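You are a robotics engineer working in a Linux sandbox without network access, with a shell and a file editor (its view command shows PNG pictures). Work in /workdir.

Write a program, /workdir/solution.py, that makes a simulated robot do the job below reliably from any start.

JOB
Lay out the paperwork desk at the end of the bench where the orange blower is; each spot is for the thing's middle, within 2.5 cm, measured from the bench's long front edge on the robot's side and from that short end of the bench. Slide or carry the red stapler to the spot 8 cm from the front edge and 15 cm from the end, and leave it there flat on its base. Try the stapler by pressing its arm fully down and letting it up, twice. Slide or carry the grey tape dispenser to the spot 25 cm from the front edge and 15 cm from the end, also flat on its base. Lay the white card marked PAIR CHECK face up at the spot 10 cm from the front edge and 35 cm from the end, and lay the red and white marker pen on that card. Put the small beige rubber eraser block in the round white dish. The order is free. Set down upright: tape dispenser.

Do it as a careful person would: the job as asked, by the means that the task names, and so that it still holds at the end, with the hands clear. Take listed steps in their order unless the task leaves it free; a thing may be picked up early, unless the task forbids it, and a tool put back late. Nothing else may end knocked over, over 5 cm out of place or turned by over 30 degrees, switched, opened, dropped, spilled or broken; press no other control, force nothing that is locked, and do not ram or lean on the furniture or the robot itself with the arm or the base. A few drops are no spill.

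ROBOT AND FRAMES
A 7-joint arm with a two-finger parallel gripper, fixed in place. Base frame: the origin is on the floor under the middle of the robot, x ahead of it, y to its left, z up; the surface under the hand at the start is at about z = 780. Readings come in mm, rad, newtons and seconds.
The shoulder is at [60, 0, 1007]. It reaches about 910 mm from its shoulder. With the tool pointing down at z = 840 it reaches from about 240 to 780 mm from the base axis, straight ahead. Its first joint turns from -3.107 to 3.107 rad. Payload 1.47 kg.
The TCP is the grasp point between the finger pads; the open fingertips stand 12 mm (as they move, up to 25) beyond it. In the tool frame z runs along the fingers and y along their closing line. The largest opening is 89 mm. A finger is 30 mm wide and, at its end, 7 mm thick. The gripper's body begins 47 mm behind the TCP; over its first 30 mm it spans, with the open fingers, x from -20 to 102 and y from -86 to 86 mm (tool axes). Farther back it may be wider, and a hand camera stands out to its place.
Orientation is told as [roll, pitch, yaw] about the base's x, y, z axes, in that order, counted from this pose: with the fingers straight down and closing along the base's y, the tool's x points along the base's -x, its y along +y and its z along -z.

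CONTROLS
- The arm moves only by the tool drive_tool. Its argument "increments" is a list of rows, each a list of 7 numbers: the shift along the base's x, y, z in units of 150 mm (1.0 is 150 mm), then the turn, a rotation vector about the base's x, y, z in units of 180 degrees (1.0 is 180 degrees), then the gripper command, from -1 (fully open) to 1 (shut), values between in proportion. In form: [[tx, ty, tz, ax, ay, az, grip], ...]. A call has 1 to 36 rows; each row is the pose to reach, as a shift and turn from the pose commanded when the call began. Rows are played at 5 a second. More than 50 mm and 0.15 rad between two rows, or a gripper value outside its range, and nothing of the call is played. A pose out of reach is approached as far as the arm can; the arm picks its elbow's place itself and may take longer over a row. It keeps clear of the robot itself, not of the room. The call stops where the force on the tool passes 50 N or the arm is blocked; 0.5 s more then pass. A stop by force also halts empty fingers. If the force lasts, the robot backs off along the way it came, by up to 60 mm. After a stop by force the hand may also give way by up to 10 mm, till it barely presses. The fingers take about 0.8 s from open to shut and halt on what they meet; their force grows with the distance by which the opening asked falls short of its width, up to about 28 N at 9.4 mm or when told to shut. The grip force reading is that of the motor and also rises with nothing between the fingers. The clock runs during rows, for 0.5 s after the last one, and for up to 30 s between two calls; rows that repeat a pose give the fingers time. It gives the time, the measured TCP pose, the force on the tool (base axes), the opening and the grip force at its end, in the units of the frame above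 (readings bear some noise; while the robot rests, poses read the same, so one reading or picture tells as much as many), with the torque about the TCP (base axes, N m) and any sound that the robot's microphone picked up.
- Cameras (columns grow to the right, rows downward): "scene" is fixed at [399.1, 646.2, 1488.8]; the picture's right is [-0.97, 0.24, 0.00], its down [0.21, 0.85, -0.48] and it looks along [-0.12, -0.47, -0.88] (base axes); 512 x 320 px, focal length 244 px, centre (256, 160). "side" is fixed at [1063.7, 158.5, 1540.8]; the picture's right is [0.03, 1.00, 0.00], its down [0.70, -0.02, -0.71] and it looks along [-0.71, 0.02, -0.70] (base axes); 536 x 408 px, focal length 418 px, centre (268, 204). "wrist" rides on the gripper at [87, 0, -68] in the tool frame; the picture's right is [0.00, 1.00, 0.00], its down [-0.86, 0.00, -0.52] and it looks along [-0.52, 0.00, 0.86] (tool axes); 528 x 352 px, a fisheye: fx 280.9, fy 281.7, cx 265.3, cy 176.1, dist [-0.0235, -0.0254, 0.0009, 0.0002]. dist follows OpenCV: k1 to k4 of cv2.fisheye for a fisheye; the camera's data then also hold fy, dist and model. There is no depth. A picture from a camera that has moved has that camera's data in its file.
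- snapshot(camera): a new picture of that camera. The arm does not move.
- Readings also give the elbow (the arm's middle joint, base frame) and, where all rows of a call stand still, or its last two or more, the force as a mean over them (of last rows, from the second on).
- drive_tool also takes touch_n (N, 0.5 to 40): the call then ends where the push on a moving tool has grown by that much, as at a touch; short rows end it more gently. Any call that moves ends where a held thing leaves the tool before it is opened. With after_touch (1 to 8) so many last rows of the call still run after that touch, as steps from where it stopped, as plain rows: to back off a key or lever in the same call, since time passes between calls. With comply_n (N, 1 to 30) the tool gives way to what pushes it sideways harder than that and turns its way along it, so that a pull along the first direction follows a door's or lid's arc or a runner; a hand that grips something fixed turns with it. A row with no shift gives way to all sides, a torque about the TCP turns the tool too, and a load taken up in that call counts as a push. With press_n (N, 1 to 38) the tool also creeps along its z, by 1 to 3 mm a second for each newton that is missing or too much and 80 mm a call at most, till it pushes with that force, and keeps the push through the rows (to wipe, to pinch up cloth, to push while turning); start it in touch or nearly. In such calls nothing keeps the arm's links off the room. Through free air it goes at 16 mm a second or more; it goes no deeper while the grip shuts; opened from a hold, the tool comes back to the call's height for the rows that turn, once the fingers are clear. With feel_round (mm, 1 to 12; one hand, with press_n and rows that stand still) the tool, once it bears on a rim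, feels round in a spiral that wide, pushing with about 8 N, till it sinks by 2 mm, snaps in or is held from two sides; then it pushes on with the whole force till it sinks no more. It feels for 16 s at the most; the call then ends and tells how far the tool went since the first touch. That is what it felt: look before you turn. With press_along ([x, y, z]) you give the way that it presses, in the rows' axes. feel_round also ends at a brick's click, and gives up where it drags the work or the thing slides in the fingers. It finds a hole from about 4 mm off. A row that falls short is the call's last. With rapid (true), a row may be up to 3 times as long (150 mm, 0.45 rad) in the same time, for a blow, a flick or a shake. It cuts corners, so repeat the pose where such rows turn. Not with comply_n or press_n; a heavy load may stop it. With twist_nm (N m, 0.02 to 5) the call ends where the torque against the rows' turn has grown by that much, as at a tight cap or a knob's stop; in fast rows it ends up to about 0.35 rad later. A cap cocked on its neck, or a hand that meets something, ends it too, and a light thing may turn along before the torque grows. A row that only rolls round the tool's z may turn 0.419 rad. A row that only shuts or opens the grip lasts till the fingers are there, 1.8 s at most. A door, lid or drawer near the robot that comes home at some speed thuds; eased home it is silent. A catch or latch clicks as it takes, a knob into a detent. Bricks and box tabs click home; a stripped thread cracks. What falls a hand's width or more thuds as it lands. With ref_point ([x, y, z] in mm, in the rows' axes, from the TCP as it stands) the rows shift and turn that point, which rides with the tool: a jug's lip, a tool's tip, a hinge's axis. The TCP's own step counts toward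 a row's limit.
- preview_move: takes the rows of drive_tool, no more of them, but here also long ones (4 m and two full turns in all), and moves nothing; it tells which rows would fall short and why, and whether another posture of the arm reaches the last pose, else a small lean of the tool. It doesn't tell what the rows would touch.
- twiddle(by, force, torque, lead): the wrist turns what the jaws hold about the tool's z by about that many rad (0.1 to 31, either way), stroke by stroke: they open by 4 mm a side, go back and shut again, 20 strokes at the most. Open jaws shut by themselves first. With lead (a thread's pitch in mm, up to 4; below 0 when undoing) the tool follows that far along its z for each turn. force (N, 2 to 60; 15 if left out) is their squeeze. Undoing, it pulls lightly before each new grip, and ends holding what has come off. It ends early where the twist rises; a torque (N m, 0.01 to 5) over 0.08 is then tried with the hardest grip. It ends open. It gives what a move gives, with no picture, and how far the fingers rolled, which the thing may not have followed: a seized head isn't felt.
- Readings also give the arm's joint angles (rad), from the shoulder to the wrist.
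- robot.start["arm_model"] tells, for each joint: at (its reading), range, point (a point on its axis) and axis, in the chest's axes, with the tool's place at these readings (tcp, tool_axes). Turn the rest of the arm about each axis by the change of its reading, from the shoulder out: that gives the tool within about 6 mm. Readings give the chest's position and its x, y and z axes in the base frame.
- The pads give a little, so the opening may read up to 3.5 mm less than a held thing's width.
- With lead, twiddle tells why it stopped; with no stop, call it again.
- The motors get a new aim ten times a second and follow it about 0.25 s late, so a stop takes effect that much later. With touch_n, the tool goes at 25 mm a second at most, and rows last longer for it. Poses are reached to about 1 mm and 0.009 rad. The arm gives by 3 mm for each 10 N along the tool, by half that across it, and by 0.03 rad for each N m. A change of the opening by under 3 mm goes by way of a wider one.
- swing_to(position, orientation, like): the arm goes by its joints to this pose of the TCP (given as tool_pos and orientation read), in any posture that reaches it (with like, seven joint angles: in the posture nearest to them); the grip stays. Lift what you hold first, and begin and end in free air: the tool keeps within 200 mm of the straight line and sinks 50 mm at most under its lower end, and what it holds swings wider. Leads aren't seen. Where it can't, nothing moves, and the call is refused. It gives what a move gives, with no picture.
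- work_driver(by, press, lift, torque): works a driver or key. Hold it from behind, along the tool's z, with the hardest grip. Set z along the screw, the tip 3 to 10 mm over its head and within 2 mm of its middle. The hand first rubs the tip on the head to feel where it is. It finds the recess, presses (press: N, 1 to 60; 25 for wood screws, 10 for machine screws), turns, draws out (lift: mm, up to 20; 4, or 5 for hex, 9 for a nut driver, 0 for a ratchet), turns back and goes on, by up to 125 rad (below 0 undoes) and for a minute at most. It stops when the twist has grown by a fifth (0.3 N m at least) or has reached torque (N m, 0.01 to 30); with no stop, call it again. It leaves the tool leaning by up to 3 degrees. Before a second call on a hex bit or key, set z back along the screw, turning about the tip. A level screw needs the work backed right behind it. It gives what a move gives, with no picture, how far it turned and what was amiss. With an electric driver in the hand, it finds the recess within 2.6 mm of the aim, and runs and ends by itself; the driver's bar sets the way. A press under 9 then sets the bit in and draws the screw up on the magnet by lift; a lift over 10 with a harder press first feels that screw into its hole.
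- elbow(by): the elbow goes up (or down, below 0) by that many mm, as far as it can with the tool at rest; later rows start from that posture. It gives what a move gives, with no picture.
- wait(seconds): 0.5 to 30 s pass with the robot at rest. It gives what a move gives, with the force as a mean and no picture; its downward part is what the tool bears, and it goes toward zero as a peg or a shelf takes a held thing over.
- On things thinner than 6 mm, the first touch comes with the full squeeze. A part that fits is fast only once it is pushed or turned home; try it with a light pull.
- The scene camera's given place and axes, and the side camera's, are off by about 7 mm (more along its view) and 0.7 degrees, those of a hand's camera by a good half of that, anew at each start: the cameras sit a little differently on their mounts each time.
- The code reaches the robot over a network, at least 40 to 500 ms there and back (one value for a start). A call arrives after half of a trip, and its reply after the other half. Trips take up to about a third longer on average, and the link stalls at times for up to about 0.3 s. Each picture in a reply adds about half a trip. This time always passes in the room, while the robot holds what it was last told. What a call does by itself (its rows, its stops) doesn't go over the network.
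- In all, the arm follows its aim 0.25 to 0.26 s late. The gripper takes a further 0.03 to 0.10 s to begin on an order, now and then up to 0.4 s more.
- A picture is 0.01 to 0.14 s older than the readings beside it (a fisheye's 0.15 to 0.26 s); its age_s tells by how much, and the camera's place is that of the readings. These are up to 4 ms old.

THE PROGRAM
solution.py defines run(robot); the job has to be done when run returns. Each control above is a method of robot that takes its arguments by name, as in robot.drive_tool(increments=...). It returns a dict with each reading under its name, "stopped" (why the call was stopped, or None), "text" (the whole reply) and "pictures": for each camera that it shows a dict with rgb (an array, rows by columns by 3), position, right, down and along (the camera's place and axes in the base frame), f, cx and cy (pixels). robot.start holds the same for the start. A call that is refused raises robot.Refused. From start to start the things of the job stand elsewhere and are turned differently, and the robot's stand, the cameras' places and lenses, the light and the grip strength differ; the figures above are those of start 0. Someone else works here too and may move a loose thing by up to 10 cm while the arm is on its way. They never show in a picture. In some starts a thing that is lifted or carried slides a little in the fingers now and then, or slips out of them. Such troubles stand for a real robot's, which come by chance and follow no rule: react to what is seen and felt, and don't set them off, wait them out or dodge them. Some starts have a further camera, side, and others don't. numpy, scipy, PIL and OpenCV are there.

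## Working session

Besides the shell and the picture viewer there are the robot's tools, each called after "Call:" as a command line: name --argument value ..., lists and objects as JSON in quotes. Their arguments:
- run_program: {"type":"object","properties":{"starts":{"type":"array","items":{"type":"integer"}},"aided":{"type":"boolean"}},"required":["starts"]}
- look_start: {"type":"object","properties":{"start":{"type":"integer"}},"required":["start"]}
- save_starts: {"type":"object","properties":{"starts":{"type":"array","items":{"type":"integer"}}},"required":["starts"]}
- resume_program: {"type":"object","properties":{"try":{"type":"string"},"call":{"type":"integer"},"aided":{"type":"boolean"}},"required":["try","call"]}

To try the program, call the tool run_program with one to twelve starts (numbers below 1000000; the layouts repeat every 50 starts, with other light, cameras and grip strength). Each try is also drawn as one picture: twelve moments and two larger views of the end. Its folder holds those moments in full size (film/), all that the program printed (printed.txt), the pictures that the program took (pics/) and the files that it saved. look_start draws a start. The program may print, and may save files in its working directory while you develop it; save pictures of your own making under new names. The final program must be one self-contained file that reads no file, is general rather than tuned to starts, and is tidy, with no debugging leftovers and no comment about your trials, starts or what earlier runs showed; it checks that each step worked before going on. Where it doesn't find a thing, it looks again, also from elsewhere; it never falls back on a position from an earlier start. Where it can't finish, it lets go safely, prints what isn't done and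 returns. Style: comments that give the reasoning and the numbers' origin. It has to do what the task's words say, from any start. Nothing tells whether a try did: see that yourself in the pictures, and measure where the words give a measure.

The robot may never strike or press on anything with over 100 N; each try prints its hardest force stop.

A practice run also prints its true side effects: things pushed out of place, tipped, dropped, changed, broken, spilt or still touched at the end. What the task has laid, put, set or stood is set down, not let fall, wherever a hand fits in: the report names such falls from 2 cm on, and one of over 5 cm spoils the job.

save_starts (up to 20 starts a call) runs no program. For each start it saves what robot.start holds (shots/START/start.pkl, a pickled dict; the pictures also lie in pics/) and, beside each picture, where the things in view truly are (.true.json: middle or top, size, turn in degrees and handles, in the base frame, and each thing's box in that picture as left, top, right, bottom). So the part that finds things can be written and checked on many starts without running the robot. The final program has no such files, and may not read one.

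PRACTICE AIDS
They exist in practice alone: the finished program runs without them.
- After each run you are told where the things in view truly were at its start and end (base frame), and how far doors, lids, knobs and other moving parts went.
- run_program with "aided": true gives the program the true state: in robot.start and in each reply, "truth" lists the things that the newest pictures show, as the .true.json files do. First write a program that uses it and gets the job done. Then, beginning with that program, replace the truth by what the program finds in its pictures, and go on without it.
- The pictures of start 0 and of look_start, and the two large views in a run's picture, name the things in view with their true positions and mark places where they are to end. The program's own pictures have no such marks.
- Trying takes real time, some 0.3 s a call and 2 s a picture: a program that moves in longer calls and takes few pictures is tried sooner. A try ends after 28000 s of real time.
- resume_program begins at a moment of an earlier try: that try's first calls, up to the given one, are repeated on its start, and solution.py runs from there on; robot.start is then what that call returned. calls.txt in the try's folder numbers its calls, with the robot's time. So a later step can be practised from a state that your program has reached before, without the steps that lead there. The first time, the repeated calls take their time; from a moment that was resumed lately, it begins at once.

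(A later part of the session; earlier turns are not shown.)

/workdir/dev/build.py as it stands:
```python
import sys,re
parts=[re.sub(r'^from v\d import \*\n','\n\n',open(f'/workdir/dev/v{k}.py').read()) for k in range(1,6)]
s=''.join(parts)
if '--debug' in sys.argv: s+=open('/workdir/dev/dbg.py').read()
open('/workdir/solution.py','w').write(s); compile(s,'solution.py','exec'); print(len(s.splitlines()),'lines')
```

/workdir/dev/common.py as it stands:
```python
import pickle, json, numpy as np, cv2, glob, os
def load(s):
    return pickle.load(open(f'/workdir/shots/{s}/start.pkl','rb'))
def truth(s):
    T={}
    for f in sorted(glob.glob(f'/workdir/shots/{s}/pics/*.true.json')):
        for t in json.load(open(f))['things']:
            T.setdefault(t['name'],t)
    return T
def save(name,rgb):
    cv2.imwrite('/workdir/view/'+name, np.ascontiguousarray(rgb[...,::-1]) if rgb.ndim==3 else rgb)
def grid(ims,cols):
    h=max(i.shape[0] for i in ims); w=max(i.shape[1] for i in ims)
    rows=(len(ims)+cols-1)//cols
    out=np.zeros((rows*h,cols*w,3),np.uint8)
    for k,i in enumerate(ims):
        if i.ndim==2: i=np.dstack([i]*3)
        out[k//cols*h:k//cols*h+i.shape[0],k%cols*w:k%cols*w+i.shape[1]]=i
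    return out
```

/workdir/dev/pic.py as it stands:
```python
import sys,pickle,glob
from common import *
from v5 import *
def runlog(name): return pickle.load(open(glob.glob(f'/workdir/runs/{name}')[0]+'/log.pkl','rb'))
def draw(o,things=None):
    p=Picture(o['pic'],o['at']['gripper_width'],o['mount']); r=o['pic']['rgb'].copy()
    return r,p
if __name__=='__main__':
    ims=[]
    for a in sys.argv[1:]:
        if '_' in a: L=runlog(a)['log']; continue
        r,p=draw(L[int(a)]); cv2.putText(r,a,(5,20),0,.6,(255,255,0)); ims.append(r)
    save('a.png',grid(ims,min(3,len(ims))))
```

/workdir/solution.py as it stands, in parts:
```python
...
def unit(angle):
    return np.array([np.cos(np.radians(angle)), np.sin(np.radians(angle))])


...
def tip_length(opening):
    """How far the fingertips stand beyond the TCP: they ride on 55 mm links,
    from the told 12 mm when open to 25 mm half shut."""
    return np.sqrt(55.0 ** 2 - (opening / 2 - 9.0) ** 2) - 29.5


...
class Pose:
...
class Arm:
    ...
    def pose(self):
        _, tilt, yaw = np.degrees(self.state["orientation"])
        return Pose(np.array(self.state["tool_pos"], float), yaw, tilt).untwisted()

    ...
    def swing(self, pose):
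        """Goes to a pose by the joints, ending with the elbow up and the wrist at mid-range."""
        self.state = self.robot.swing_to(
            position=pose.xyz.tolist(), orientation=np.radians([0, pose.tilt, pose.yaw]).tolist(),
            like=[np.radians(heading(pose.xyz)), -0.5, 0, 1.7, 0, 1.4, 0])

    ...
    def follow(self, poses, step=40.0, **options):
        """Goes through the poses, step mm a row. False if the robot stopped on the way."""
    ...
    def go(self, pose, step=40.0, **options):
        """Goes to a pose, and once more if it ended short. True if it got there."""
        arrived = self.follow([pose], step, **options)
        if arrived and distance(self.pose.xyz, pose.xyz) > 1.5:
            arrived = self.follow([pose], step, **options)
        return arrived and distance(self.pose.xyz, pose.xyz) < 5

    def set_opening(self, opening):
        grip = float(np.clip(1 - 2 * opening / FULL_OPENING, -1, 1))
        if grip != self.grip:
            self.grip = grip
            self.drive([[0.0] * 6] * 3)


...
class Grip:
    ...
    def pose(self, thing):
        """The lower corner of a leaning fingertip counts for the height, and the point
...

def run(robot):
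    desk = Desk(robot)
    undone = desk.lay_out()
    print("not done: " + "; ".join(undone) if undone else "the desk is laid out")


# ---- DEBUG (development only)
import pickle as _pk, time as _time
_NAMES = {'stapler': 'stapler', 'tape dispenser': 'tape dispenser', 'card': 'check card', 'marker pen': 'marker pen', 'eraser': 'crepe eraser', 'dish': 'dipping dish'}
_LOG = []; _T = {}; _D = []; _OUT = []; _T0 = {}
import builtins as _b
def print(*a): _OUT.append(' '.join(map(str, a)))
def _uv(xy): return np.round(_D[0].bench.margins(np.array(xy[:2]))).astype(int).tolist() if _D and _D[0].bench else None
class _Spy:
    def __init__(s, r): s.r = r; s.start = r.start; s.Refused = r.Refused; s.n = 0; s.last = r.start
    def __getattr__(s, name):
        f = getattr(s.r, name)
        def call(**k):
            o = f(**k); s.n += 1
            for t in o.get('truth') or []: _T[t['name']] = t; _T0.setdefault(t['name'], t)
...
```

View /workdir/view/a.png

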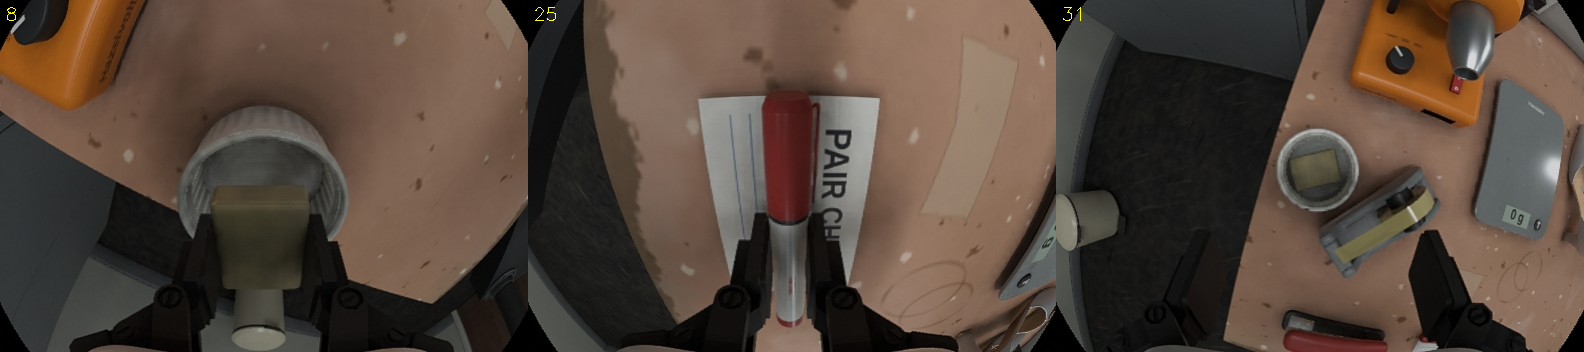

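Call:
run_program --starts '[14,11,17,21,20,19]' --aided true

```text
start 14: the program ran to its end; ended at 487 s after 221 calls; force stops 0; side effects: none; picture: runs/010_start14/film.png
truly, at the start (base frame, mm): stapler middle [484.0, 35.0, 796.0], turned -45.0 degrees; bench end top [325.0, 340.0, 780.0], turned -45.0 degrees; stapler arm middle [485.0, 34.0, 821.0], turned to -0.0 degrees (shut 0.0, open 9.0); tape dispenser middle [690.0, 2.0, 816.0], turned -45.0 degrees; check card middle [587.0, 119.0, 781.0], turned -45.0 degrees; marker pen middle [445.0, 304.0, 789.0], turned -45.0 degrees; crepe eraser middle [445.0, 474.0, 788.0], turned -45.0 degrees; dip dish top [310.0, 453.0, 788.0], turned 23.0 degrees; dipping dish middle [310.0, 453.0, 803.0], turned 23.0 degrees; heat dial middle [426.0, 617.0, 840.0], turned to -45.0 degrees (shut -45.0, open 45.0); blower switch middle [480.0, 566.0, 836.0], turned to -12.0 degrees (shut -12.0, open 12.0); blower head middle [514.0, 656.0, 945.0], turned to -0.0 degrees (shut -30.0, open 25.0); hot-air blower middle [491.0, 633.0, 872.0], turned -45.0 degrees
truly, at the end (base frame, mm): stapler middle [198.0, 338.0, 796.0], turned -45.0 degrees; bench end top [325.0, 340.0, 780.0], turned -45.0 degrees; stapler arm middle [199.0, 337.0, 821.0], turned to -0.0 degrees (shut 0.0, open 9.0); tape dispenser middle [331.0, 475.0, 816.0], turned -45.0 degrees; check card middle [357.0, 214.0, 781.0], turned -46.0 degrees; marker pen middle [356.0, 212.0, 791.0], turned -46.0 degrees; crepe eraser middle [275.0, 419.0, 796.0], turned -44.0 degrees; dip dish top [277.0, 421.0, 788.0], turned 24.0 degrees; dipping dish middle [277.0, 421.0, 803.0], turned 24.0 degrees; blower switch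 middle [480.0, 566.0, 836.0], turned to -12.0 degrees (shut -12.0, open 12.0); heat dial middle [426.0, 617.0, 840.0], turned to -45.0 degrees (shut -45.0, open 45.0); parcel scale tare button middle [554.0, 314.0, 799.0], slid to -0.0 (shut 0.0, open 2.0); parcel scale middle [576.0, 414.0, 789.0], turned -45.0 degrees; blower head middle [514.0, 656.0, 945.0], turned to -0.0 degrees (shut -30.0, open 25.0); hot-air blower middle [491.0, 633.0, 872.0], turned -45.0 degrees; short end of the ankle strap middle [629.0, 235.0, 866.0]
truly, parts that move: stapler arm turns from 0 (shut) to 9 (open) degrees: -0 at the start, -0 to 9 on the way, -0 at the end; heat dial turns from -45 (shut) to 45 (open) degrees: -45 at the start, -45 to -45 on the way, -45 at the end; blower switch turns from -12 (shut) to 12 (open) degrees: -12 at the start, -12 to -12 on the way, -12 at the end; blower head turns from -30 (shut) to 25 (open) degrees: -0 at the start, -0 to -0 on the way, -0 at the end; parcel scale tare button slides from 0 (shut) to 2 (open) mm: -0 at the start, -0 to -0 on the way, -0 at the end; silver left shoe ankle chain turns from -70 (shut) to 70 (open) degrees: 0 at the start, 0 to 0 on the way, 0 at the end; silver right shoe ankle chain turns from -70 (shut) to 70 (open) degrees: 0 at the start, 0 to 0 on the way, 0 at the end
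put the eraser in the dish | NOT FOUND[8] dish | stand the stapler on its s | touched something on the w | stand the stapler on its s | press the stapler twice | stand the tape dispenser o | NOT FOUND[16] dish | NOT FOUND[18] dish | NOT FOUND[20] dish | NOT FOUND[22] dish | NOT FOUND[24] dish | NOT FOUND[25] dish | NOT FOUND[26] dish | NOT FOUND[27] dish | draw the dish back to its  | NOT FOUND[31] dish | NOT FOUND[33] dish | NOT FOUND[35] dish | NOT FOUND[37] dish | NOT FOUND[39] dish | NOT FOUND[40] dish | NOT FOUND[41] dish | NOT FOUND[42] dish | lay the card on its spot | lay the card on its spot | lay the card on its spot | lay the pen on the card | NOT FOUND[57] dish | the desk is laid out | STOPs 0
off: [2, 20, 4] pen 2 eraser 3 dish 46
cpu 30 pictures 60

start 11: the program ran to its end; ended at 427 s after 173 calls; force stops 0; side effects: none; picture: runs/010_start11/film.png
truly, at the start (base frame, mm): stapler middle [600.0, 186.0, 796.0], turned -45.0 degrees; bench end top [325.0, 340.0, 780.0], turned -45.0 degrees; stapler arm middle [601.0, 185.0, 821.0], turned to -0.0 degrees (shut 0.0, open 9.0); tape dispenser middle [657.0, -58.0, 816.0], turned -45.0 degrees; check card middle [523.0, 156.0, 781.0], turned -45.0 degrees; marker pen middle [465.0, 290.0, 789.0], turned 120.0 degrees; crepe eraser middle [358.0, 274.0, 788.0], turned 80.0 degrees; dip dish top [333.0, 419.0, 788.0], turned -27.0 degrees; short end of the ankle strap middle [629.0, 235.0, 866.0]; short end of the ankle strap middle [693.0, 173.0, 866.0]; ankle strap middle [678.0, 238.0, 843.0]; ankle strap middle [740.0, 170.0, 841.0]; parcel scale tare button middle [554.0, 314.0, 799.0], slid to -0.0 (shut 0.0, open 2.0); silver left shoe ankle chain middle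 [698.0, 248.0, 827.0], turned to 0.0 degrees (shut -70.0, open 70.0); silver right shoe ankle chain middle [721.0, 224.0, 827.0], turned to 0.0 degrees (shut -70.0, open 70.0)
truly, at the end (base frame, mm): stapler middle [198.0, 341.0, 796.0], turned -45.0 degrees; bench end top [325.0, 340.0, 780.0], turned -45.0 degrees; stapler arm middle [199.0, 340.0, 821.0], turned to -0.0 degrees (shut 0.0, open 9.0); tape dispenser middle [311.0, 473.0, 816.0], turned 5.0 degrees; check card middle [355.0, 215.0, 781.0], turned -44.0 degrees; marker pen middle [355.0, 215.0, 791.0], turned 137.0 degrees; crepe eraser middle [333.0, 384.0, 796.0], turned 75.0 degrees; dip dish top [333.0, 383.0, 788.0], turned -26.0 degrees; dipping dish middle [333.0, 383.0, 803.0], turned -26.0 degrees; parcel scale tare button middle [554.0, 314.0, 799.0], slid to -0.0 (shut 0.0, open 2.0); blower switch middle [480.0, 566.0, 836.0], turned to -12.0 degrees (shut -12.0, open 12.0); heat dial middle [426.0, 617.0, 840.0], turned to -45.0 degrees (shut -45.0, open 45.0); parcel scale middle [576.0, 414.0, 789.0], turned -45.0 degrees; short end of the ankle strap middle [629.0, 235.0, 866.0]; blower head middle [514.0, 656.0, 945.0], turned to -0.0 degrees (shut -30.0, open 25.0); hot-air blower middle [491.0, 633.0, 872.0], turned -45.0 degrees
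truly, parts that move: stapler arm turns from 0 (shut) to 9 (open) degrees: -0 at the start, -0 to 9 on the way, -0 at the end; parcel scale tare button slides from 0 (shut) to 2 (open) mm: -0 at the start, -0 to -0 on the way, -0 at the end; silver left shoe ankle chain turns from -70 (shut) to 70 (open) degrees: 0 at the start, 0 to 0 on the way, 0 at the end; silver right shoe ankle chain turns from -70 (shut) to 70 (open) degrees: 0 at the start, 0 to 0 on the way, 0 at the end; heat dial turns from -45 (shut) to 45 (open) degrees: -45 at the start, -45 to -45 on the way, -45 at the end; blower switch turns from -12 (shut) to 12 (open) degrees: -12 at the start, -12 to -12 on the way, -12 at the end; blower head turns from -30 (shut) to 25 (open) degrees: -0 at the start, -0 to -0 on the way, -0 at the end; top drawer slides from 0 (shut) to 315 (open) mm: 0 at the start, 0 to 0 on the way, 0 at the end
put the eraser in the dish | NOT FOUND[8] dish | stand the stapler on its s | press the stapler twice | stand the tape dispenser o | NOT FOUND[14] dish | NOT FOUND[16] dish | NOT FOUND[18] dish | NOT FOUND[20] dish | NOT FOUND[22] dish | NOT FOUND[23] dish | NOT FOUND[24] dish | lay the card on its spot | lay the card on its spot | lay the card on its spot | lay the pen on the card | the desk is laid out | STOPs 0
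off: [1, 15, 3] pen 0 eraser 1 dish 36
cpu 22 pictures 43

start 17: the program crashed; ended at 485 s after 242 calls; force stops 12, the hardest at 78 N; side effects: none; picture: runs/010_start17/film.png
truly, at the start (base frame, mm): stapler middle [455.0, 115.0, 796.0], turned -45.0 degrees; bench end top [360.0, 375.0, 780.0], turned -45.0 degrees; stapler arm middle [456.0, 114.0, 821.0], turned to -0.0 degrees (shut 0.0, open 9.0); tape dispenser middle [750.0, 64.0, 816.0], turned -45.0 degrees; check card middle [611.0, 159.0, 781.0], turned -45.0 degrees; marker pen middle [484.0, 354.0, 789.0], turned 143.0 degrees; crepe eraser middle [481.0, 509.0, 788.0], turned -45.0 degrees; dip dish top [379.0, 554.0, 788.0], turned 23.0 degrees; dipping dish middle [379.0, 554.0, 803.0], turned 23.0 degrees
truly, at the end (base frame, mm): stapler middle [233.0, 374.0, 796.0], turned -45.0 degrees; bench end top [360.0, 375.0, 780.0], turned -45.0 degrees; stapler arm middle [234.0, 373.0, 821.0], turned to -0.0 degrees (shut 0.0, open 9.0); tape dispenser middle [352.0, 496.0, 816.0], turned -45.0 degrees; check card middle [393.0, 249.0, 781.0], turned -47.0 degrees; marker pen middle [391.0, 250.0, 791.0], turned 133.0 degrees; crepe eraser middle [388.0, 583.0, 796.0], turned -45.0 degrees; dip dish top [387.0, 583.0, 788.0], turned 24.0 degrees; heat dial middle [461.0, 653.0, 840.0], turned to -45.0 degrees (shut -45.0, open 45.0); blower head middle [550.0, 691.0, 945.0], turned to -0.0 degrees (shut -30.0, open 25.0); dipping dish middle [387.0, 583.0, 803.0], turned 24.0 degrees; blower switch middle [516.0, 601.0, 836.0], turned to -12.0 degrees (shut -12.0, open 12.0); hot-air blower middle [527.0, 668.0, 872.0], turned -45.0 degrees; parcel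 scale middle [611.0, 449.0, 789.0], turned -45.0 degrees; parcel scale tare button middle [590.0, 350.0, 799.0], slid to -0.0 (shut 0.0, open 2.0); short end of the ankle strap middle [664.0, 270.0, 866.0]
truly, parts that move: stapler arm turns from 0 (shut) to 9 (open) degrees: -0 at the start, -0 to 9 on the way, -0 at the end; heat dial turns from -45 (shut) to 45 (open) degrees: -45 at the start, -45 to -45 on the way, -45 at the end; parcel scale tare button slides from 0 (shut) to 2 (open) mm: -0 at the start, -0 to -0 on the way, -0 at the end; silver left shoe ankle chain turns from -70 (shut) to 70 (open) degrees: 0 at the start, 0 to 0 on the way, 0 at the end; silver right shoe ankle chain turns from -70 (shut) to 70 (open) degrees: 0 at the start, -0.7 to 0 on the way, -0.5 at the end; blower head turns from -30 (shut) to 25 (open) degrees: -0 at the start, -0 to -0 on the way, -0 at the end; blower switch turns from -12 (shut) to 12 (open) degrees: -12 at the start, -12 to -12 on the way, -12 at the end
mething on the w | stand the tape dispenser o | stand the tape dispenser o | touched something on the w | stand the tape dispenser o | draw the dish back to its  | draw the dish back to its  | draw the dish back to its  | lay the card on its spot | lay the card on its spot | lay the card on its spot | lay the pen on the card | NOT FOUND[55] dish | put the eraser in the dish | STOPs 12
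off: [1, 1, 5] pen 2 eraser 1 dish 30
cpu 26 pictures 58
Traceback (most recent call last):
  File "solution.py", line 1399, in run
    try: _run(_Spy(robot))
         ~~~~^^^^^^^^^^^^^
  File "solution.py", line 1345, in run
    undone = desk.lay_out()
  File "solution.py", line 1335, in lay_out
    attempt()
    ~~~~~~~^^
  File "solution.py", line 1282, in put_eraser
    self.move(ERASER, lambda: [Thing(ERASER, self.things[DISH].xy, yaw, self.bench.z + DISH_FLOOR)
    ~~~~~~~~~^^^^^^^^^^^^^^^^^^^^^^^^^^^^^^^^^^^^^^^^^^^^^^^^^^^^^^^^^^^^^^^^^^^^^^^^^^^^^^^^^^^^^
  File "solution.py", line 1128, in move
    thing, grip = self.approach(kind, GRIPS[kind])
                  ~~~~~~~~~~~~~^^^^^^^^^^^^^^^^^^^
  File "solution.py", line 1382, in g
    r = f(self, *a, **k); print('  ', name, show(self, a, r)); return r
  File "solution.py", line 1068, in approach
    self.travel(hover)
    ~~~~~~~~~~~^^^^^^^
  File "solution.py", line 1016, in travel
    if not self.arm.follow(path):
           ~~~~~~~~~~~~~~~^^^^^^
  File "solution.py", line 722, in follow
    if not self.drive(rows + rows[-1:] * 2, **options):
           ~~~~~~~~~~^^^^^^^^^^^^^^^^^^^^^^^^^^^^^^^^^
  File "solution.py", line 704, in drive
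    self.state = self.robot.drive_tool(
                 ~~~~~~~~~~~~~~~~~~~~~^
  File "solution.py", line 1361, in call
    o = f(**k); s.n += 1
Refused: row 1 steps farther than a row can; nothing moved

start 21: the program ran to its end; ended at 956 s after 437 calls; force stops 0; side effects: none; picture: runs/010_start21/film.png
truly, at the start (base frame, mm): stapler middle [566.0, -54.0, 796.0], turned -45.0 degrees; bench end top [325.0, 340.0, 780.0], turned -45.0 degrees; stapler arm middle [567.0, -55.0, 821.0], turned to -0.0 degrees (shut 0.0, open 9.0); tape dispenser middle [609.0, -6.0, 816.0], turned -45.0 degrees; check card middle [600.0, 125.0, 781.0], turned -45.0 degrees; marker pen middle [445.0, 304.0, 789.0], turned -45.0 degrees; crepe eraser middle [391.0, 497.0, 788.0], turned -90.0 degrees; dip dish top [247.0, 524.0, 788.0], turned 39.0 degrees; short end of the ankle strap middle [629.0, 235.0, 866.0]; short end of the ankle strap middle [693.0, 173.0, 866.0]; parcel scale tare button middle [554.0, 314.0, 799.0], slid to -0.0 (shut 0.0, open 2.0); ankle strap middle [678.0, 238.0, 843.0]
truly, at the end (base frame, mm): stapler middle [562.0, -58.0, 796.0], turned -42.0 degrees; bench end top [325.0, 340.0, 780.0], turned -45.0 degrees; stapler arm middle [564.0, -59.0, 821.0], turned to -0.0 degrees (shut 0.0, open 9.0); tape dispenser middle [317.0, 457.0, 816.0], turned 65.0 degrees; check card middle [360.0, 216.0, 781.0], turned -47.0 degrees; marker pen middle [359.0, 214.0, 791.0], turned -47.0 degrees; crepe eraser middle [245.0, 528.0, 796.0], turned -91.0 degrees; dip dish top [246.0, 525.0, 788.0], turned 39.0 degrees; dipping dish middle [246.0, 525.0, 803.0], turned 39.0 degrees; heat dial middle [426.0, 617.0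, 840.0], turned to -45.0 degrees (shut -45.0, open 45.0); blower switch middle [480.0, 566.0, 836.0], turned to -12.0 degrees (shut -12.0, open 12.0); blower head middle [514.0, 656.0, 945.0], turned to -0.0 degrees (shut -30.0, open 25.0); hot-air blower middle [491.0, 633.0, 872.0], turned -45.0 degrees; parcel scale middle [576.0, 414.0, 789.0], turned -45.0 degrees; parcel scale tare button middle [554.0, 314.0, 799.0], slid to -0.0 (shut 0.0, open 2.0)
truly, parts that move: stapler arm turns from 0 (shut) to 9 (open) degrees: -0 at the start, -0 to 9 on the way, -0 at the end; parcel scale tare button slides from 0 (shut) to 2 (open) mm: -0 at the start, -0 to -0 on the way, -0 at the end; heat dial turns from -45 (shut) to 45 (open) degrees: -45 at the start, -45 to -45 on the way, -45 at the end; blower switch turns from -12 (shut) to 12 (open) degrees: -12 at the start, -12 to -12 on the way, -12 at the end; blower head turns from -30 (shut) to 25 (open) degrees: -0 at the start, -0 to -0 on the way, -0 at the end; silver left shoe ankle chain turns from -70 (shut) to 70 (open) degrees: 0 at the start, 0 to 0 on the way, 0 at the end; silver right shoe ankle chain turns from -70 (shut) to 70 (open) degrees: 0 at the start, 0 to 0 on the way, 0 at the end
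put the eraser in the dish | touched something on the w | put the eraser in the dish | put the eraser in the dish | NOT FOUND[12] dish | stand the stapler on its s | touched something on the w | stand the stapler on its s | touched something on the w | stand the stapler on its s | touched something on the w | stand the stapler on its s | touched something on the w | stand the stapler on its s | touched something on the w | stand the stapler on its s | touched something on the w | press the stapler twice | stand the tape dispenser o | touched something on the w | stand the tape dispenser o | touched something on the w | stand the tape dispenser o | touched something on the w | stand the tape dispenser o | touched something on the w | stand the tape dispenser o | touched something on the w | stand the tape dispenser o | touched something on the w | lay the card on its spot | lay the card on its spot | lay the card on its spot | lay the pen on the card | stand the stapler on its s | touched something on the w | stand the stapler on its s | touched something on the w | stand the stapler on its s | touched something on the w | stand the stapler on its s | touched something on the w | stand the stapler on its s | touched something on the w | stand the stapler on its s | touched something on the w | stand the tape dispenser o | touched something on the w | stand the tape dispenser o | touched something on the w | stand the tape dispenser o | touched something on the w | stand the tape dispenser o | touched something on the w | stand the tape dispenser o | touched something on the w | stand the tape dispenser o | touched something on the w | stand the stapler on its s | touched something on the w | stand the stapler on its s | touched something on the w | stand the stapler on its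 s | touched something on the w | stand the stapler on its s | touched something on the w | stand the stapler on its s | touched something on the w | stand the stapler on its s | touched something on the w | stand the tape dispenser o | touched something on the w | stand the tape dispenser o | touched something on the w | stand the tape dispenser o | touched something on the w | stand the tape dispenser o | not done: stand the staple | STOPs 0
off: [540, 3, 7] pen 2 eraser 3 dish 1
cpu 61 pictures 111

start 20: the program crashed; ended at 472 s after 222 calls; force stops 0; side effects: blower head was changed; picture: runs/010_start20/film.png
truly, at the start (base frame, mm): stapler middle [473.0, 118.0, 796.0], turned -45.0 degrees; bench end top [396.0, 340.0, 780.0], turned -45.0 degrees; stapler arm middle [474.0, 117.0, 821.0], turned to -0.0 degrees (shut 0.0, open 9.0); tape dispenser middle [725.0, 29.0, 816.0], turned -45.0 degrees; check card middle [594.0, 156.0, 781.0], turned -45.0 degrees; marker pen middle [488.0, 342.0, 789.0], turned -52.0 degrees; crepe eraser middle [476.0, 526.0, 788.0], turned -35.0 degrees; dip dish top [346.0, 475.0, 788.0], turned 7.0 degrees; dipping dish middle [346.0, 475.0, 803.0], turned 7.0 degrees; parcel scale tare button middle [625.0, 314.0, 799.0], slid to -0.0 (shut 0.0, open 2.0)
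truly, at the end (base frame, mm): stapler middle [269.0, 338.0, 796.0], turned -45.0 degrees; bench end top [396.0, 340.0, 780.0], turned -45.0 degrees; stapler arm middle [270.0, 337.0, 821.0], turned to -0.0 degrees (shut 0.0, open 9.0); tape dispenser middle [401.0, 462.0, 816.0], turned 95.0 degrees; check card middle [424.0, 215.0, 781.0], turned -48.0 degrees; marker pen middle [423.0, 214.0, 791.0], turned -48.0 degrees; crepe eraser middle [476.0, 526.0, 788.0], turned -35.0 degrees; dip dish top [310.0, 477.0, 788.0], turned 7.0 degrees; blower head middle [585.0, 656.0, 946.0], turned to 25.0 degrees (shut -30.0, open 25.0); blower switch middle [551.0, 566.0, 836.0], turned to -12.0 degrees (shut -12.0, open 12.0); heat dial middle [497.0, 618.0, 840.0], turned to -45.0 degrees (shut -45.0, open 45.0); hot-air blower middle [562.0, 633.0, 872.0], turned -45.0 degrees; dipping dish middle [310.0, 477.0, 803.0], turned 7.0 degrees; parcel scale middle [647.0, 414.0, 789.0], turned -45.0 degrees; parcel scale tare button middle [625.0, 314.0, 799.0], slid to -0.0 (shut 0.0, open 2.0); hot-air blower cord middle [757.0, 633.0, 790.0]
truly, parts that move: stapler arm turns from 0 (shut) to 9 (open) degrees: -0 at the start, -0 to 9 on the way, -0 at the end; parcel scale tare button slides from 0 (shut) to 2 (open) mm: -0 at the start, -0 to -0 on the way, -0 at the end; heat dial turns from -45 (shut) to 45 (open) degrees: -45 at the start, -45 to -45 on the way, -45 at the end; silver right shoe ankle chain turns from -70 (shut) to 70 (open) degrees: 0 at the start, 0 to 0 on the way, 0 at the end; silver left shoe ankle chain turns from -70 (shut) to 70 (open) degrees: 0 at the start, 0 to 0 on the way, 0 at the end; blower head turns from -30 (shut) to 25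 (open) degrees: -0 at the start, -0 to 25 on the way, 25 at the end; blower switch turns from -12 (shut) to 12 (open) degrees: -12 at the start, -12 to -12 on the way, -12 at the end; top drawer slides from 0 (shut) to 315 (open) mm: 0 at the start, 0 to 0 on the way, 0 at the end
in the dish | touched something on the w | put the eraser in the dish | touched something on the w | stand the stapler on its s | press the stapler twice | stand the tape dispenser o | the marker pen slipped out | lay the card on its spot | lay the card on its spot | lay the card on its spot | lay the card on its spot | lay the pen on the card | put the eraser in the dish | STOPs 1
off: [2, 12, 2] pen 1 eraser 173 dish 36
cpu 25 pictures 46
Traceback (most recent call last):
  File "solution.py", line 1399, in run
    try: _run(_Spy(robot))
         ~~~~^^^^^^^^^^^^^
  File "solution.py", line 1345, in run
    undone = desk.lay_out()
  File "solution.py", line 1335, in lay_out
    attempt()
    ~~~~~~~^^
  File "solution.py", line 1282, in put_eraser
    self.move(ERASER, lambda: [Thing(ERASER, self.things[DISH].xy, yaw, self.bench.z + DISH_FLOOR)
    ~~~~~~~~~^^^^^^^^^^^^^^^^^^^^^^^^^^^^^^^^^^^^^^^^^^^^^^^^^^^^^^^^^^^^^^^^^^^^^^^^^^^^^^^^^^^^^
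  File "solution.py", line 1128, in move
    thing, grip = self.approach(kind, GRIPS[kind])
                  ~~~~~~~~~~~~~^^^^^^^^^^^^^^^^^^^
  File "solution.py", line 1382, in g
    r = f(self, *a, **k); print('  ', name, show(self, a, r)); return r
  File "solution.py", line 1068, in approach
    self.travel(hover)
    ~~~~~~~~~~~^^^^^^^
  File "solution.py", line 1016, in travel
    if not self.arm.follow(path):
           ~~~~~~~~~~~~~~~^^^^^^
  File "solution.py", line 722, in follow
    if not self.drive(rows + rows[-1:] * 2, **options):
           ~~~~~~~~~~^^^^^^^^^^^^^^^^^^^^^^^^^^^^^^^^^
  File "solution.py", line 704, in drive
    self.state = self.robot.drive_tool(
                 ~~~~~~~~~~~~~~~~~~~~~^
  File "solution.py", line 1361, in call
    o = f(**k); s.n += 1
Refused: row 1 steps farther than a row can; nothing moved

start 19: the program ran to its end; ended at 453 s after 212 calls; force stops 0; side effects: none; picture: runs/010_start19/film.png
truly, at the start (base frame, mm): stapler middle [575.0, -53.0, 796.0], turned -45.0 degrees; bench end top [325.0, 340.0, 780.0], turned -45.0 degrees; stapler arm middle [576.0, -54.0, 821.0], turned to -0.0 degrees (shut 0.0, open 9.0); tape dispenser middle [687.0, 7.0, 816.0], turned -45.0 degrees; check card middle [566.0, 109.0, 781.0], turned -45.0 degrees; marker pen middle [445.0, 304.0, 789.0], turned -45.0 degrees; crepe eraser middle [384.0, 491.0, 788.0], turned -71.0 degrees; dip dish top [298.0, 435.0, 788.0], turned 140.0 degrees; dipping dish middle [298.0, 435.0, 803.0], turned 140.0 degrees
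truly, at the end (base frame, mm): stapler middle [212.0, 328.0, 796.0], turned -45.0 degrees; bench end top [325.0, 340.0, 780.0], turned -45.0 degrees; stapler arm middle [213.0, 327.0, 821.0], turned to -0.0 degrees (shut 0.0, open 9.0); tape dispenser middle [326.0, 470.0, 816.0], turned -45.0 degrees; check card middle [359.0, 216.0, 781.0], turned -45.0 degrees; marker pen middle [358.0, 215.0, 791.0], turned -45.0 degrees; crepe eraser middle [266.0, 418.0, 796.0], turned -76.0 degrees; dip dish top [267.0, 417.0, 788.0], turned 139.0 degrees; dipping dish middle [267.0, 417.0, 803.0], turned 139.0 degrees; heat dial middle [426.0, 617.0, 840.0], turned to -45.0 degrees (shut -45.0, open 45.0); blower switch middle [480.0, 566.0, 836.0], turned to -12.0 degrees (shut -12.0, open 12.0); parcel scale tare button middle [554.0, 314.0, 799.0], slid to -0.0 (shut 0.0, open 2.0); parcel scale middle [576.0, 414.0, 789.0], turned -45.0 degrees; blower head middle [514.0, 656.0, 945.0], turned to -0.0 degrees (shut -30.0, open 25.0); hot-air blower middle [491.0, 633.0, 872.0], turned -45.0 degrees; short end of the ankle strap middle [629.0, 235.0, 866.0]
truly, parts that move: stapler arm turns from 0 (shut) to 9 (open) degrees: -0 at the start, -0 to 9 on the way, -0 at the end; heat dial turns from -45 (shut) to 45 (open) degrees: -45 at the start, -45 to -45 on the way, -45 at the end; blower switch turns from -12 (shut) to 12 (open) degrees: -12 at the start, -12 to -12 on the way, -12 at the end; blower head turns from -30 (shut) to 25 (open) degrees: -0 at the start, -0 to -0 on the way, -0 at the end; parcel scale tare button slides from 0 (shut) to 2 (open) mm: -0 at the start, -0 to -0 on the way, -0 at the end; silver left shoe ankle chain turns from -70 (shut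) to 70 (open) degrees: 0 at the start, 0 to 0 on the way, 0 at the end; silver right shoe ankle chain turns from -70 (shut) to 70 (open) degrees: 0 at the start, 0 to 0 on the way, 0 at the end; top drawer slides from 0 (shut) to 315 (open) mm: 0 at the start, 0 to 0 on the way, 0 at the end
put the eraser in the dish | NOT FOUND[8] dish | stand the stapler on its s | press the stapler twice | stand the tape dispenser o | NOT FOUND[14] dish | NOT FOUND[16] dish | NOT FOUND[18] dish | NOT FOUND[20] dish | NOT FOUND[22] dish | NOT FOUND[23] dish | NOT FOUND[24] dish | NOT FOUND[25] dish | draw the dish back to its  | NOT FOUND[29] dish | NOT FOUND[31] dish | NOT FOUND[33] dish | NOT FOUND[35] dish | NOT FOUND[37] dish | NOT FOUND[38] dish | NOT FOUND[39] dish | NOT FOUND[40] dish | lay the card on its spot | lay the card on its spot | lay the card on its spot | lay the pen on the card | the desk is laid out | STOPs 0
off: [19, 13, 7] pen 1 eraser 1 dish 36
cpu 28 pictures 57
```

```bash
cd /workdir
f(){ grep -v "fit\[" runs/$1/dbg.txt | sed "s/'//g; s/drive //; s/width/w/; s/opening/o/" | cut -c1-150; }
echo 20; f 010_start20 | sed -n '10,26p'; f 010_start20 | grep -B3 -A2 STOP; f 010_start20 | tail -3
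echo 21; f 010_start21 | grep -A1 approach | grep -v '^--' | head -12;  f 010_start21 | grep -A1 "approach (tape" | head -2; echo 14;  f 010_start14 | grep -A1 "approach (stap" | head -5
```

```text
20
about to put the eraser in the dish
      #17 t35 r9 uv[168, 357] h240.4 rpy[0, 0, -35] w88.8 F[0.2, -0.21, 0.09] j3 0.5   
      #19 t37 r3 uv[168, 357] h240.4 rpy[0, 0, -35] w56.2 F[-0.23, -0.04, -0.09] j3 0.5   
      #20 t38 r3 uv[167, 359] h240.3 rpy[0, 0, -34] w56.2 F[-0.02, -0.63, 0.03] j3 0.5   
   approach (eraser, {x: 0.0, tips: 3.0, w: 40.0, o: 56.0, cost: 0.0, turn: -180.0, tilt: 0.0, firm: 1.0}, clear, -22.5)
      #21 t45 r36 uv[166, 359] h100.7 rpy[0, 0, -34] w55.7 F[-1.6, -1.2, 1.7] j3 0.4 {touch_n: 4} TOUCH 
touched something on the way down to the eraser
      #22 t47 r8 uv[167, 357] h240.7 rpy[0, 0, -35] w56.3 F[-0.26, -0.42, 0.16] j3 0.3   
      #23 t49 r3 uv[167, 357] h240.7 rpy[0, 0, -35] w88.8 F[0.15, 0.07, 0.04] j3 0.3   
about to put the eraser in the dish
      #25 t58 r36 uv[166, 360] h239.7 rpy[0, 0, 161] w88.8 F[-0.16, 0.06, -0.14] j3 -0.2   
      #26 t63 r24 uv[166, 358] h241.1 rpy[0, 0, 55] w88.8 F[-0.18, -0.32, 0.03] j3 -0.5   
      #28 t65 r3 uv[166, 358] h241.1 rpy[0, 0, 55] w70.0 F[-0.03, 0.13, -0.08] j3 -0.5   
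      #29 t66 r3 uv[166, 359] h240.0 rpy[0, 0, 55] w70.0 F[0.02, -0.26, -0.03] j3 -0.5   
   approach (eraser, {x: 0.0, tips: 3.0, w: 56.0, o: 70.0, cost: 12.0, turn: -450.0, tilt: 0.0, firm: 0.0}, clear, -10.0)
      #30 t74 r36 uv[167, 358] h70.7 rpy[0, 0, 56] w70.0 F[-0.02, 0.13, 0.19] j3 -0.5 {touch_n: 4}  
      #31 t76 r11 uv[166, 359] h44.9 rpy[0, 0, 56] w70.0 F[-0.9, -0.4, 0.4] j3 -0.5 {touch_n: 4} TOUCH 
      #125 t266 r7 uv[323, 197] h41.3 rpy[0, 0, 128] w0.0 F[-0.53, 0.29, 1.42] j3 -0.8   
      #126 t268 r3 uv[323, 198] h41.2 rpy[0, 0, 128] w0.0 F[-0.89, 0.39, 4.12] j3 -0.8   
the marker pen slipped out of the fingers
      #127 t268 r7 uv[325, 200] h61.0 rpy[-1, 0, 128] w0.0 F[0.9, 0.3, 1.1] j3 -0.9  STOP stopped in row 3: the held thing left the tool; the commande
      #128 t270 r3 uv[323, 197] h57.4 rpy[0, 0, 128] w88.7 F[-0.05, 0.02, 0.01] j3 -0.9   
      #130 t273 r7 uv[324, 196] h161.1 rpy[0, 0, 128] w88.7 F[-0.08, -0.06, 0.55] j3 -1.0   
      #219 t466 r8 uv[170, 316] h240.3 rpy[0, 30, -132] w88.8 F[0.19, 0.29, -0.19] j3 0.7   
about to put the eraser in the dish
      #221 t472 r36 uv[167, 341] h240.2 rpy[0, 12, 122] w88.8 F[-1.0, 0.5, -0.2] j3 0.3   
21
   approach (eraser, {x: 0.0, tips: 3.0, w: 40.0, o: 56.0, cost: 0.0, turn: -360.0, tilt: 0.0, firm: 1.0}, clear, -2.3)
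      #22 t60 r36 uv[174, 328] h70.4 rpy[0, 0, 89] w55.9 F[0.11, -0.06, -0.3] j3 0.5 {touch_n: 4}  
   approach (eraser, {x: 0.0, tips: 3.0, w: 56.0, o: 70.0, cost: 12.0, turn: -90.0, tilt: 0.0, firm: 0.0}, clear, 1.0)
      #32 t95 r36 uv[119, 330] h70.1 rpy[0, 0, 8] w70.1 F[-0.12, 0.32, -0.1] j3 1.2 {touch_n: 4}  
   approach (eraser, {x: 0.0, tips: 3.0, w: 40.0, o: 56.0, cost: 0.0, turn: -180.0, tilt: 0.0, firm: 1.0}, clear, 28.4)
      #46 t130 r29 uv[169, 155] h27.0 rpy[0, 0, -83] w55.8 F[0.21, 0.33, -0.03] j3 1.2 {touch_n: 4}  
   approach (stapler, {x: 0.0, tips: 22.0, w: 36.0, o: 50.0, cost: 4.0, turn: -540.0, tilt: 0.0, firm: 1.0}, clear, 1.6)
      #61 t171 r25 uv[688, 61] h59.9 rpy[0, 0, 135] w49.9 F[0.2, -0.1, -1.1] j3 0.6 {touch_n: 4} TOUCH 
   approach (stapler, {x: 0.0, tips: 22.0, w: 36.0, o: 50.0, cost: 4.0, turn: -540.0, tilt: 0.0, firm: 1.0}, clear, 1.5)
      #69 t187 r25 uv[688, 63] h60.1 rpy[0, 0, 135] w49.9 F[-0.1, -0.3, -0.5] j3 0.6 {touch_n: 4} TOUCH 
   approach (stapler, {x: 0.0, tips: 22.0, w: 36.0, o: 50.0, cost: 4.0, turn: -540.0, tilt: 0.0, firm: 1.0}, clear, 1.6)
      #77 t203 r25 uv[689, 61] h60.4 rpy[0, 0, 135] w49.6 F[-0.1, -0.9, 0.9] j3 0.6 {touch_n: 4} TOUCH 
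   approach (tape dispenser, {x: 0.0, tips: 20.0, w: 58.0, o: 72.0, cost: 2.0, turn: -360.0, tilt: 0.0, firm: 1.0}, clear, 3.0)
      #128 t305 r26 uv[690, 126] h64.2 rpy[0, 0, 135] w72.3 F[2.0, -0.4, 3.1] j3 0.6 {touch_n: 4} TOUCH 
14
   approach (stapler, {x: 0.0, tips: 5.0, w: 36.0, o: 50.0, cost: 0.0, turn: -540.0, tilt: 0.0, firm: 1.0}, clear, 56.2)
      #37 t90 r29 uv[567, 66] h66.1 rpy[0, 0, 134] w50.8 F[-1.0, -0.5, 3.3] j3 0.2 {touch_n: 4} TOUCH thud
--
   approach (stapler, {x: 0.0, tips: 5.0, w: 36.0, o: 50.0, cost: 0.0, turn: -540.0, tilt: 0.0, firm: 1.0}, clear, 73.0)
      #45 t105 r29 uv[626, 25] h29.8 rpy[0, 0, 121] w50.2 F[-0.21, 0.28, -0.08] j3 0.1 {touch_n: 4}  
```

```bash
cd /workdir; f(){ grep -v "fit\[" runs/$1/dbg.txt | sed "s/'//g; s/drive //; s/width/w/; s/opening/o/" | cut -c1-170; }
f 010_start17 | grep -B4 -A3 STOP | head -34; f 010_start17 | tail -3
```

```text
      #138 t305 r32 uv[310, -176] h166.1 rpy[0, 0, 135] w37.5 F[-0.4, 0.5, -0.5] j3 0.2 {touch_n: 3}  
      #139 t306 r32 uv[310, -176] h166.1 rpy[0, 0, 135] w37.5 F[0.9, -0.1, 0.4] j3 0.2 {touch_n: 3}  
      #140 t312 r3 uv[309, -170] h154.7 rpy[0, 0, 135] w79.5 F[23.75, 26.13, -27.25] j3 0.2   
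about to draw the dish back to its place
      #142 t313 r3 uv[308, -168] h154.5 rpy[1, -1, 135] w77.7 F[8.9, 10.3, -2.4] j3 0.2  STOP stopped in row 2: the force on the tool passed its limit at 53 N (the readin
      #143 t314 r5 uv[308, -170] h154.1 rpy[1, 0, 135] w77.7 F[8.1, 8.3, -2.6] j3 0.2  STOP stopped in row 2: the force on the tool passed its limit at 78 N (the readings
      #144 t316 r3 uv[309, -169] h155.6 rpy[-1, -1, 135] w81.3 F[22.01, 25.22, -22.42] j3 0.2   
      #146 t317 r5 uv[309, -166] h155.0 rpy[0, -1, 135] w81.0 F[11.3, 12.3, -7.6] j3 0.2  STOP stopped in row 2: the force on the tool passed its limit at 54 N (the readi
      #147 t318 r3 uv[308, -166] h155.7 rpy[-1, -1, 135] w83.2 F[14.28, 16.86, -17.3] j3 0.2   
      #149 t320 r5 uv[309, -167] h157.8 rpy[0, -1, 135] w77.8 F[7.8, 8.9, -0.9] j3 0.2  STOP stopped in row 2: the force on the tool passed its limit at 55 N (the reading
      #151 t321 r5 uv[309, -167] h157.3 rpy[0, -1, 135] w77.0 F[7.3, 9.2, -2.5] j3 0.2  STOP stopped in row 2: the force on the tool passed its limit at 61 N (the reading
      #153 t323 r3 uv[309, -170] h157.8 rpy[-1, -1, 136] w37.8 F[1.41, 1.39, -0.22] j3 0.2   
      #154 t324 r5 uv[309, -178] h158.8 rpy[-1, -1, 136] w37.8 F[0.5, -0.6, 0.2] j3 0.2   
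   approach (dish, {x: 0.0, tips: 29.0, w: 56.0, o: 38.0, cost: 0.0, turn: -225.0, tilt: 0.0, firm: 1.0}, clear, 99.0)
      #155 t325 r31 uv[310, -179] h157.7 rpy[-1, -1, 136] w37.8 F[0.6, 0.2, 0.6] j3 0.2 {touch_n: 3}  
      #156 t326 r30 uv[310, -179] h158.0 rpy[-1, -1, 136] w37.8 F[0.1, 0.0, 0.3] j3 0.2 {touch_n: 3}  
      #157 t332 r3 uv[309, -173] h146.8 rpy[0, -1, 135] w79.9 F[23.21, 26.02, -26.32] j3 0.2   
about to draw the dish back to its place
      #159 t333 r3 uv[309, -171] h147.3 rpy[0, -1, 135] w76.5 F[13.4, 10.5, -4.2] j3 0.2  STOP stopped in row 2: the force on the tool passed its limit at 56 N (the readi
      #160 t334 r5 uv[309, -173] h147.5 rpy[1, -1, 136] w76.0 F[8.9, 13.8, -6.5] j3 0.2  STOP stopped in row 2: the force on the tool passed its limit at 74 N (the readin
      #161 t335 r3 uv[309, -168] h149.2 rpy[-1, -1, 135] w79.2 F[23.55, 24.97, -34.86] j3 0.2  STOP stopped in row 3: the force on the tool passed its limit at 50 N (the 
      #163 t337 r3 uv[309, -168] h154.6 rpy[-1, -2, 135] w82.0 F[17.59, 19.68, -23.91] j3 0.2   
      #164 t338 r5 uv[309, -168] h156.4 rpy[0, -2, 136] w78.0 F[8.0, 9.9, -2.4] j3 0.2  STOP stopped in row 2: the force on the tool passed its limit at 53 N (the reading
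      #166 t340 r5 uv[309, -170] h156.2 rpy[2, -1, 136] w74.4 F[4.6, 6.0, 1.7] j3 0.2  STOP stopped in row 2: the force on the tool passed its limit at 58 N (the readings
      #168 t341 r5 uv[310, -173] h157.7 rpy[3, -1, 136] w68.4 F[2.7, 2.6, 3.5] j3 0.2  STOP stopped in row 2: the force on the tool passed its limit at 57 N (the readings
      #170 t343 r3 uv[310, -175] h156.0 rpy[2, -1, 136] w38.3 F[0.67, 0.79, 0.76] j3 0.2   
      #171 t344 r5 uv[311, -179] h157.1 rpy[2, -1, 136] w38.3 F[-0.4, 0.7, 0.6] j3 0.2   
   approach (dish, {x: 0.0, tips: 29.0, w: 56.0, o: 38.0, cost: 0.0, turn: -225.0, tilt: 0.0, firm: 1.0}, clear, 99.0)
      #172 t345 r30 uv[311, -180] h156.0 rpy[1, -1, 136] w38.3 F[-0.1, 0.4, -0.7] j3 0.2 {touch_n: 3}  
      #173 t346 r30 uv[311, -180] h156.2 rpy[1, -1, 136] w38.3 F[-0.1, -0.3, -0.2] j3 0.2 {touch_n: 3}  
      #174 t352 r3 uv[310, -175] h145.3 rpy[1, -1, 136] w80.0 F[22.18, 25.11, -27.76] j3 0.2   
about to lay the card on its spot
      #176 t353 r3 uv[310, -172] h145.8 rpy[1, -2, 135] w76.4 F[9.2, 10.3, -5.8] j3 0.2  STOP stopped in row 2: the force on the tool passed its limit at 56 N (the readin
      #177 t357 r15 uv[571, 192] h163.7 rpy[0, 0, 135] w88.3 F[0.51, 0.14, 0.21] j3 0.2   
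      #239 t478 r16 uv[122, 298] h239.4 rpy[0, 30, -124] w88.7 F[0.2, 0.58, -0.09] j3 0.1   
about to put the eraser in the dish
      #241 t485 r36 uv[116, 324] h240.8 rpy[1, 9, -7] w88.7 F[0.9, 0.3, 0.6] j3 0.3   
```

```bash
cd /workdir/dev
python - <<'E'
import pickle
s=pickle.load(open('/workdir/shots/0/start.pkl','rb')); print([j['range'] for j in s['arm_model']['joints']] if 'joints' in s['arm_model'] else s['arm_model'])
import re
src=''.join(re.sub(r'^from v\d import \*\n','\n\n',open(f'/workdir/dev/v{k}.py').read()) for k in range(1,5))
open('/workdir/solution.py','w').write(src+'''
def run(robot):
    T={t['name']:t for t in robot.start['truth']}
    U=unit(-45);V=unit(45);C=T['bench end']['top'][:2]-240*U-170*V
    a=Arm(robot); a.set_opening(40)
    P=lambda v,h,yaw:Pose(np.append(C+560*U+v*V,780+h),yaw)
    a.swing(P(-130,150,-225))
    for name,yaw,w,ups in (('y',-225,40,(3,8,14,20,27,34,41,48,56,65,75,90,105,125,150,175)),('y',-225,0,(14,41,65,90)),('-x',-315,40,(5,30,55,70,85,100,120,145,175)),('+x',-135,40,(5,30,55,65,75,90,120,175))):
        a.set_opening(w); a.go(P(-150,60,a.pose.yaw)); a.go(P(-150,60,yaw)); out=[]; last=30
        for up in ups:
            h=tip_length(w)-up
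            v0=-last-(95 if name=='+x' else 35)
            a.go(P(v0,a.pose.xyz[2]-780,yaw)); a.go(P(v0,h,yaw),step=5,touch_n=3)
            a.follow([P(0,h,yaw)],step=2.5,touch_n=2.5)
            p=a.pose.xyz; last=-(p[:2]-C)@V
            out.append((round(780-p[2]+tip_length(w)),round(last-(w/2 if name=='y' else 0),1)))
        print(name,w,[(int(u),float(d)) for u,d in out])
        a.go(P(-150,a.pose.xyz[2]-780,yaw))
''')
E
```

```text
{'at': [0.9814, -0.48991, -0.00157, 2.2972, -0.00087, 1.3343, -2.16176], 'range': [[-3.05433, 3.05433], [-2.02458, 2.05949], [-3.05433, 3.05433], [-0.05236, 3.15905], [-3.05433, 3.05433], [-1.65806, 3.10669], [-3.05433, 3.05433]], 'point': [[60.0, 0.0, 0.0], [60.0, 0.0, 0.0], [-16.6, -114.6, 258.5], [9.2, -76.2, 283.2], [204.7, 215.5, 278.3], [204.7, 215.5, 278.3], [247.1, 278.6, 181.3]], 'axis': [[0.0, 0.0, 1.0], [-0.8313, 0.5559, 0.0], [-0.2616, -0.3912, 0.8824], [-0.8305, 0.557, 0.0007], [0.5413, 0.8075, -0.2343], [-0.8306, 0.5568, -0.0001], [0.0001, 0.0, -1.0]], 'slides': [False, False, False, False, False, False, False], 'tcp': [247.1, 278.6, 31.5], 'tool_axes': [[-1.0, -0.0004, -0.0001], [-0.0004, 1.0, 0.0], [0.0001, 0.0, -1.0]]}
```

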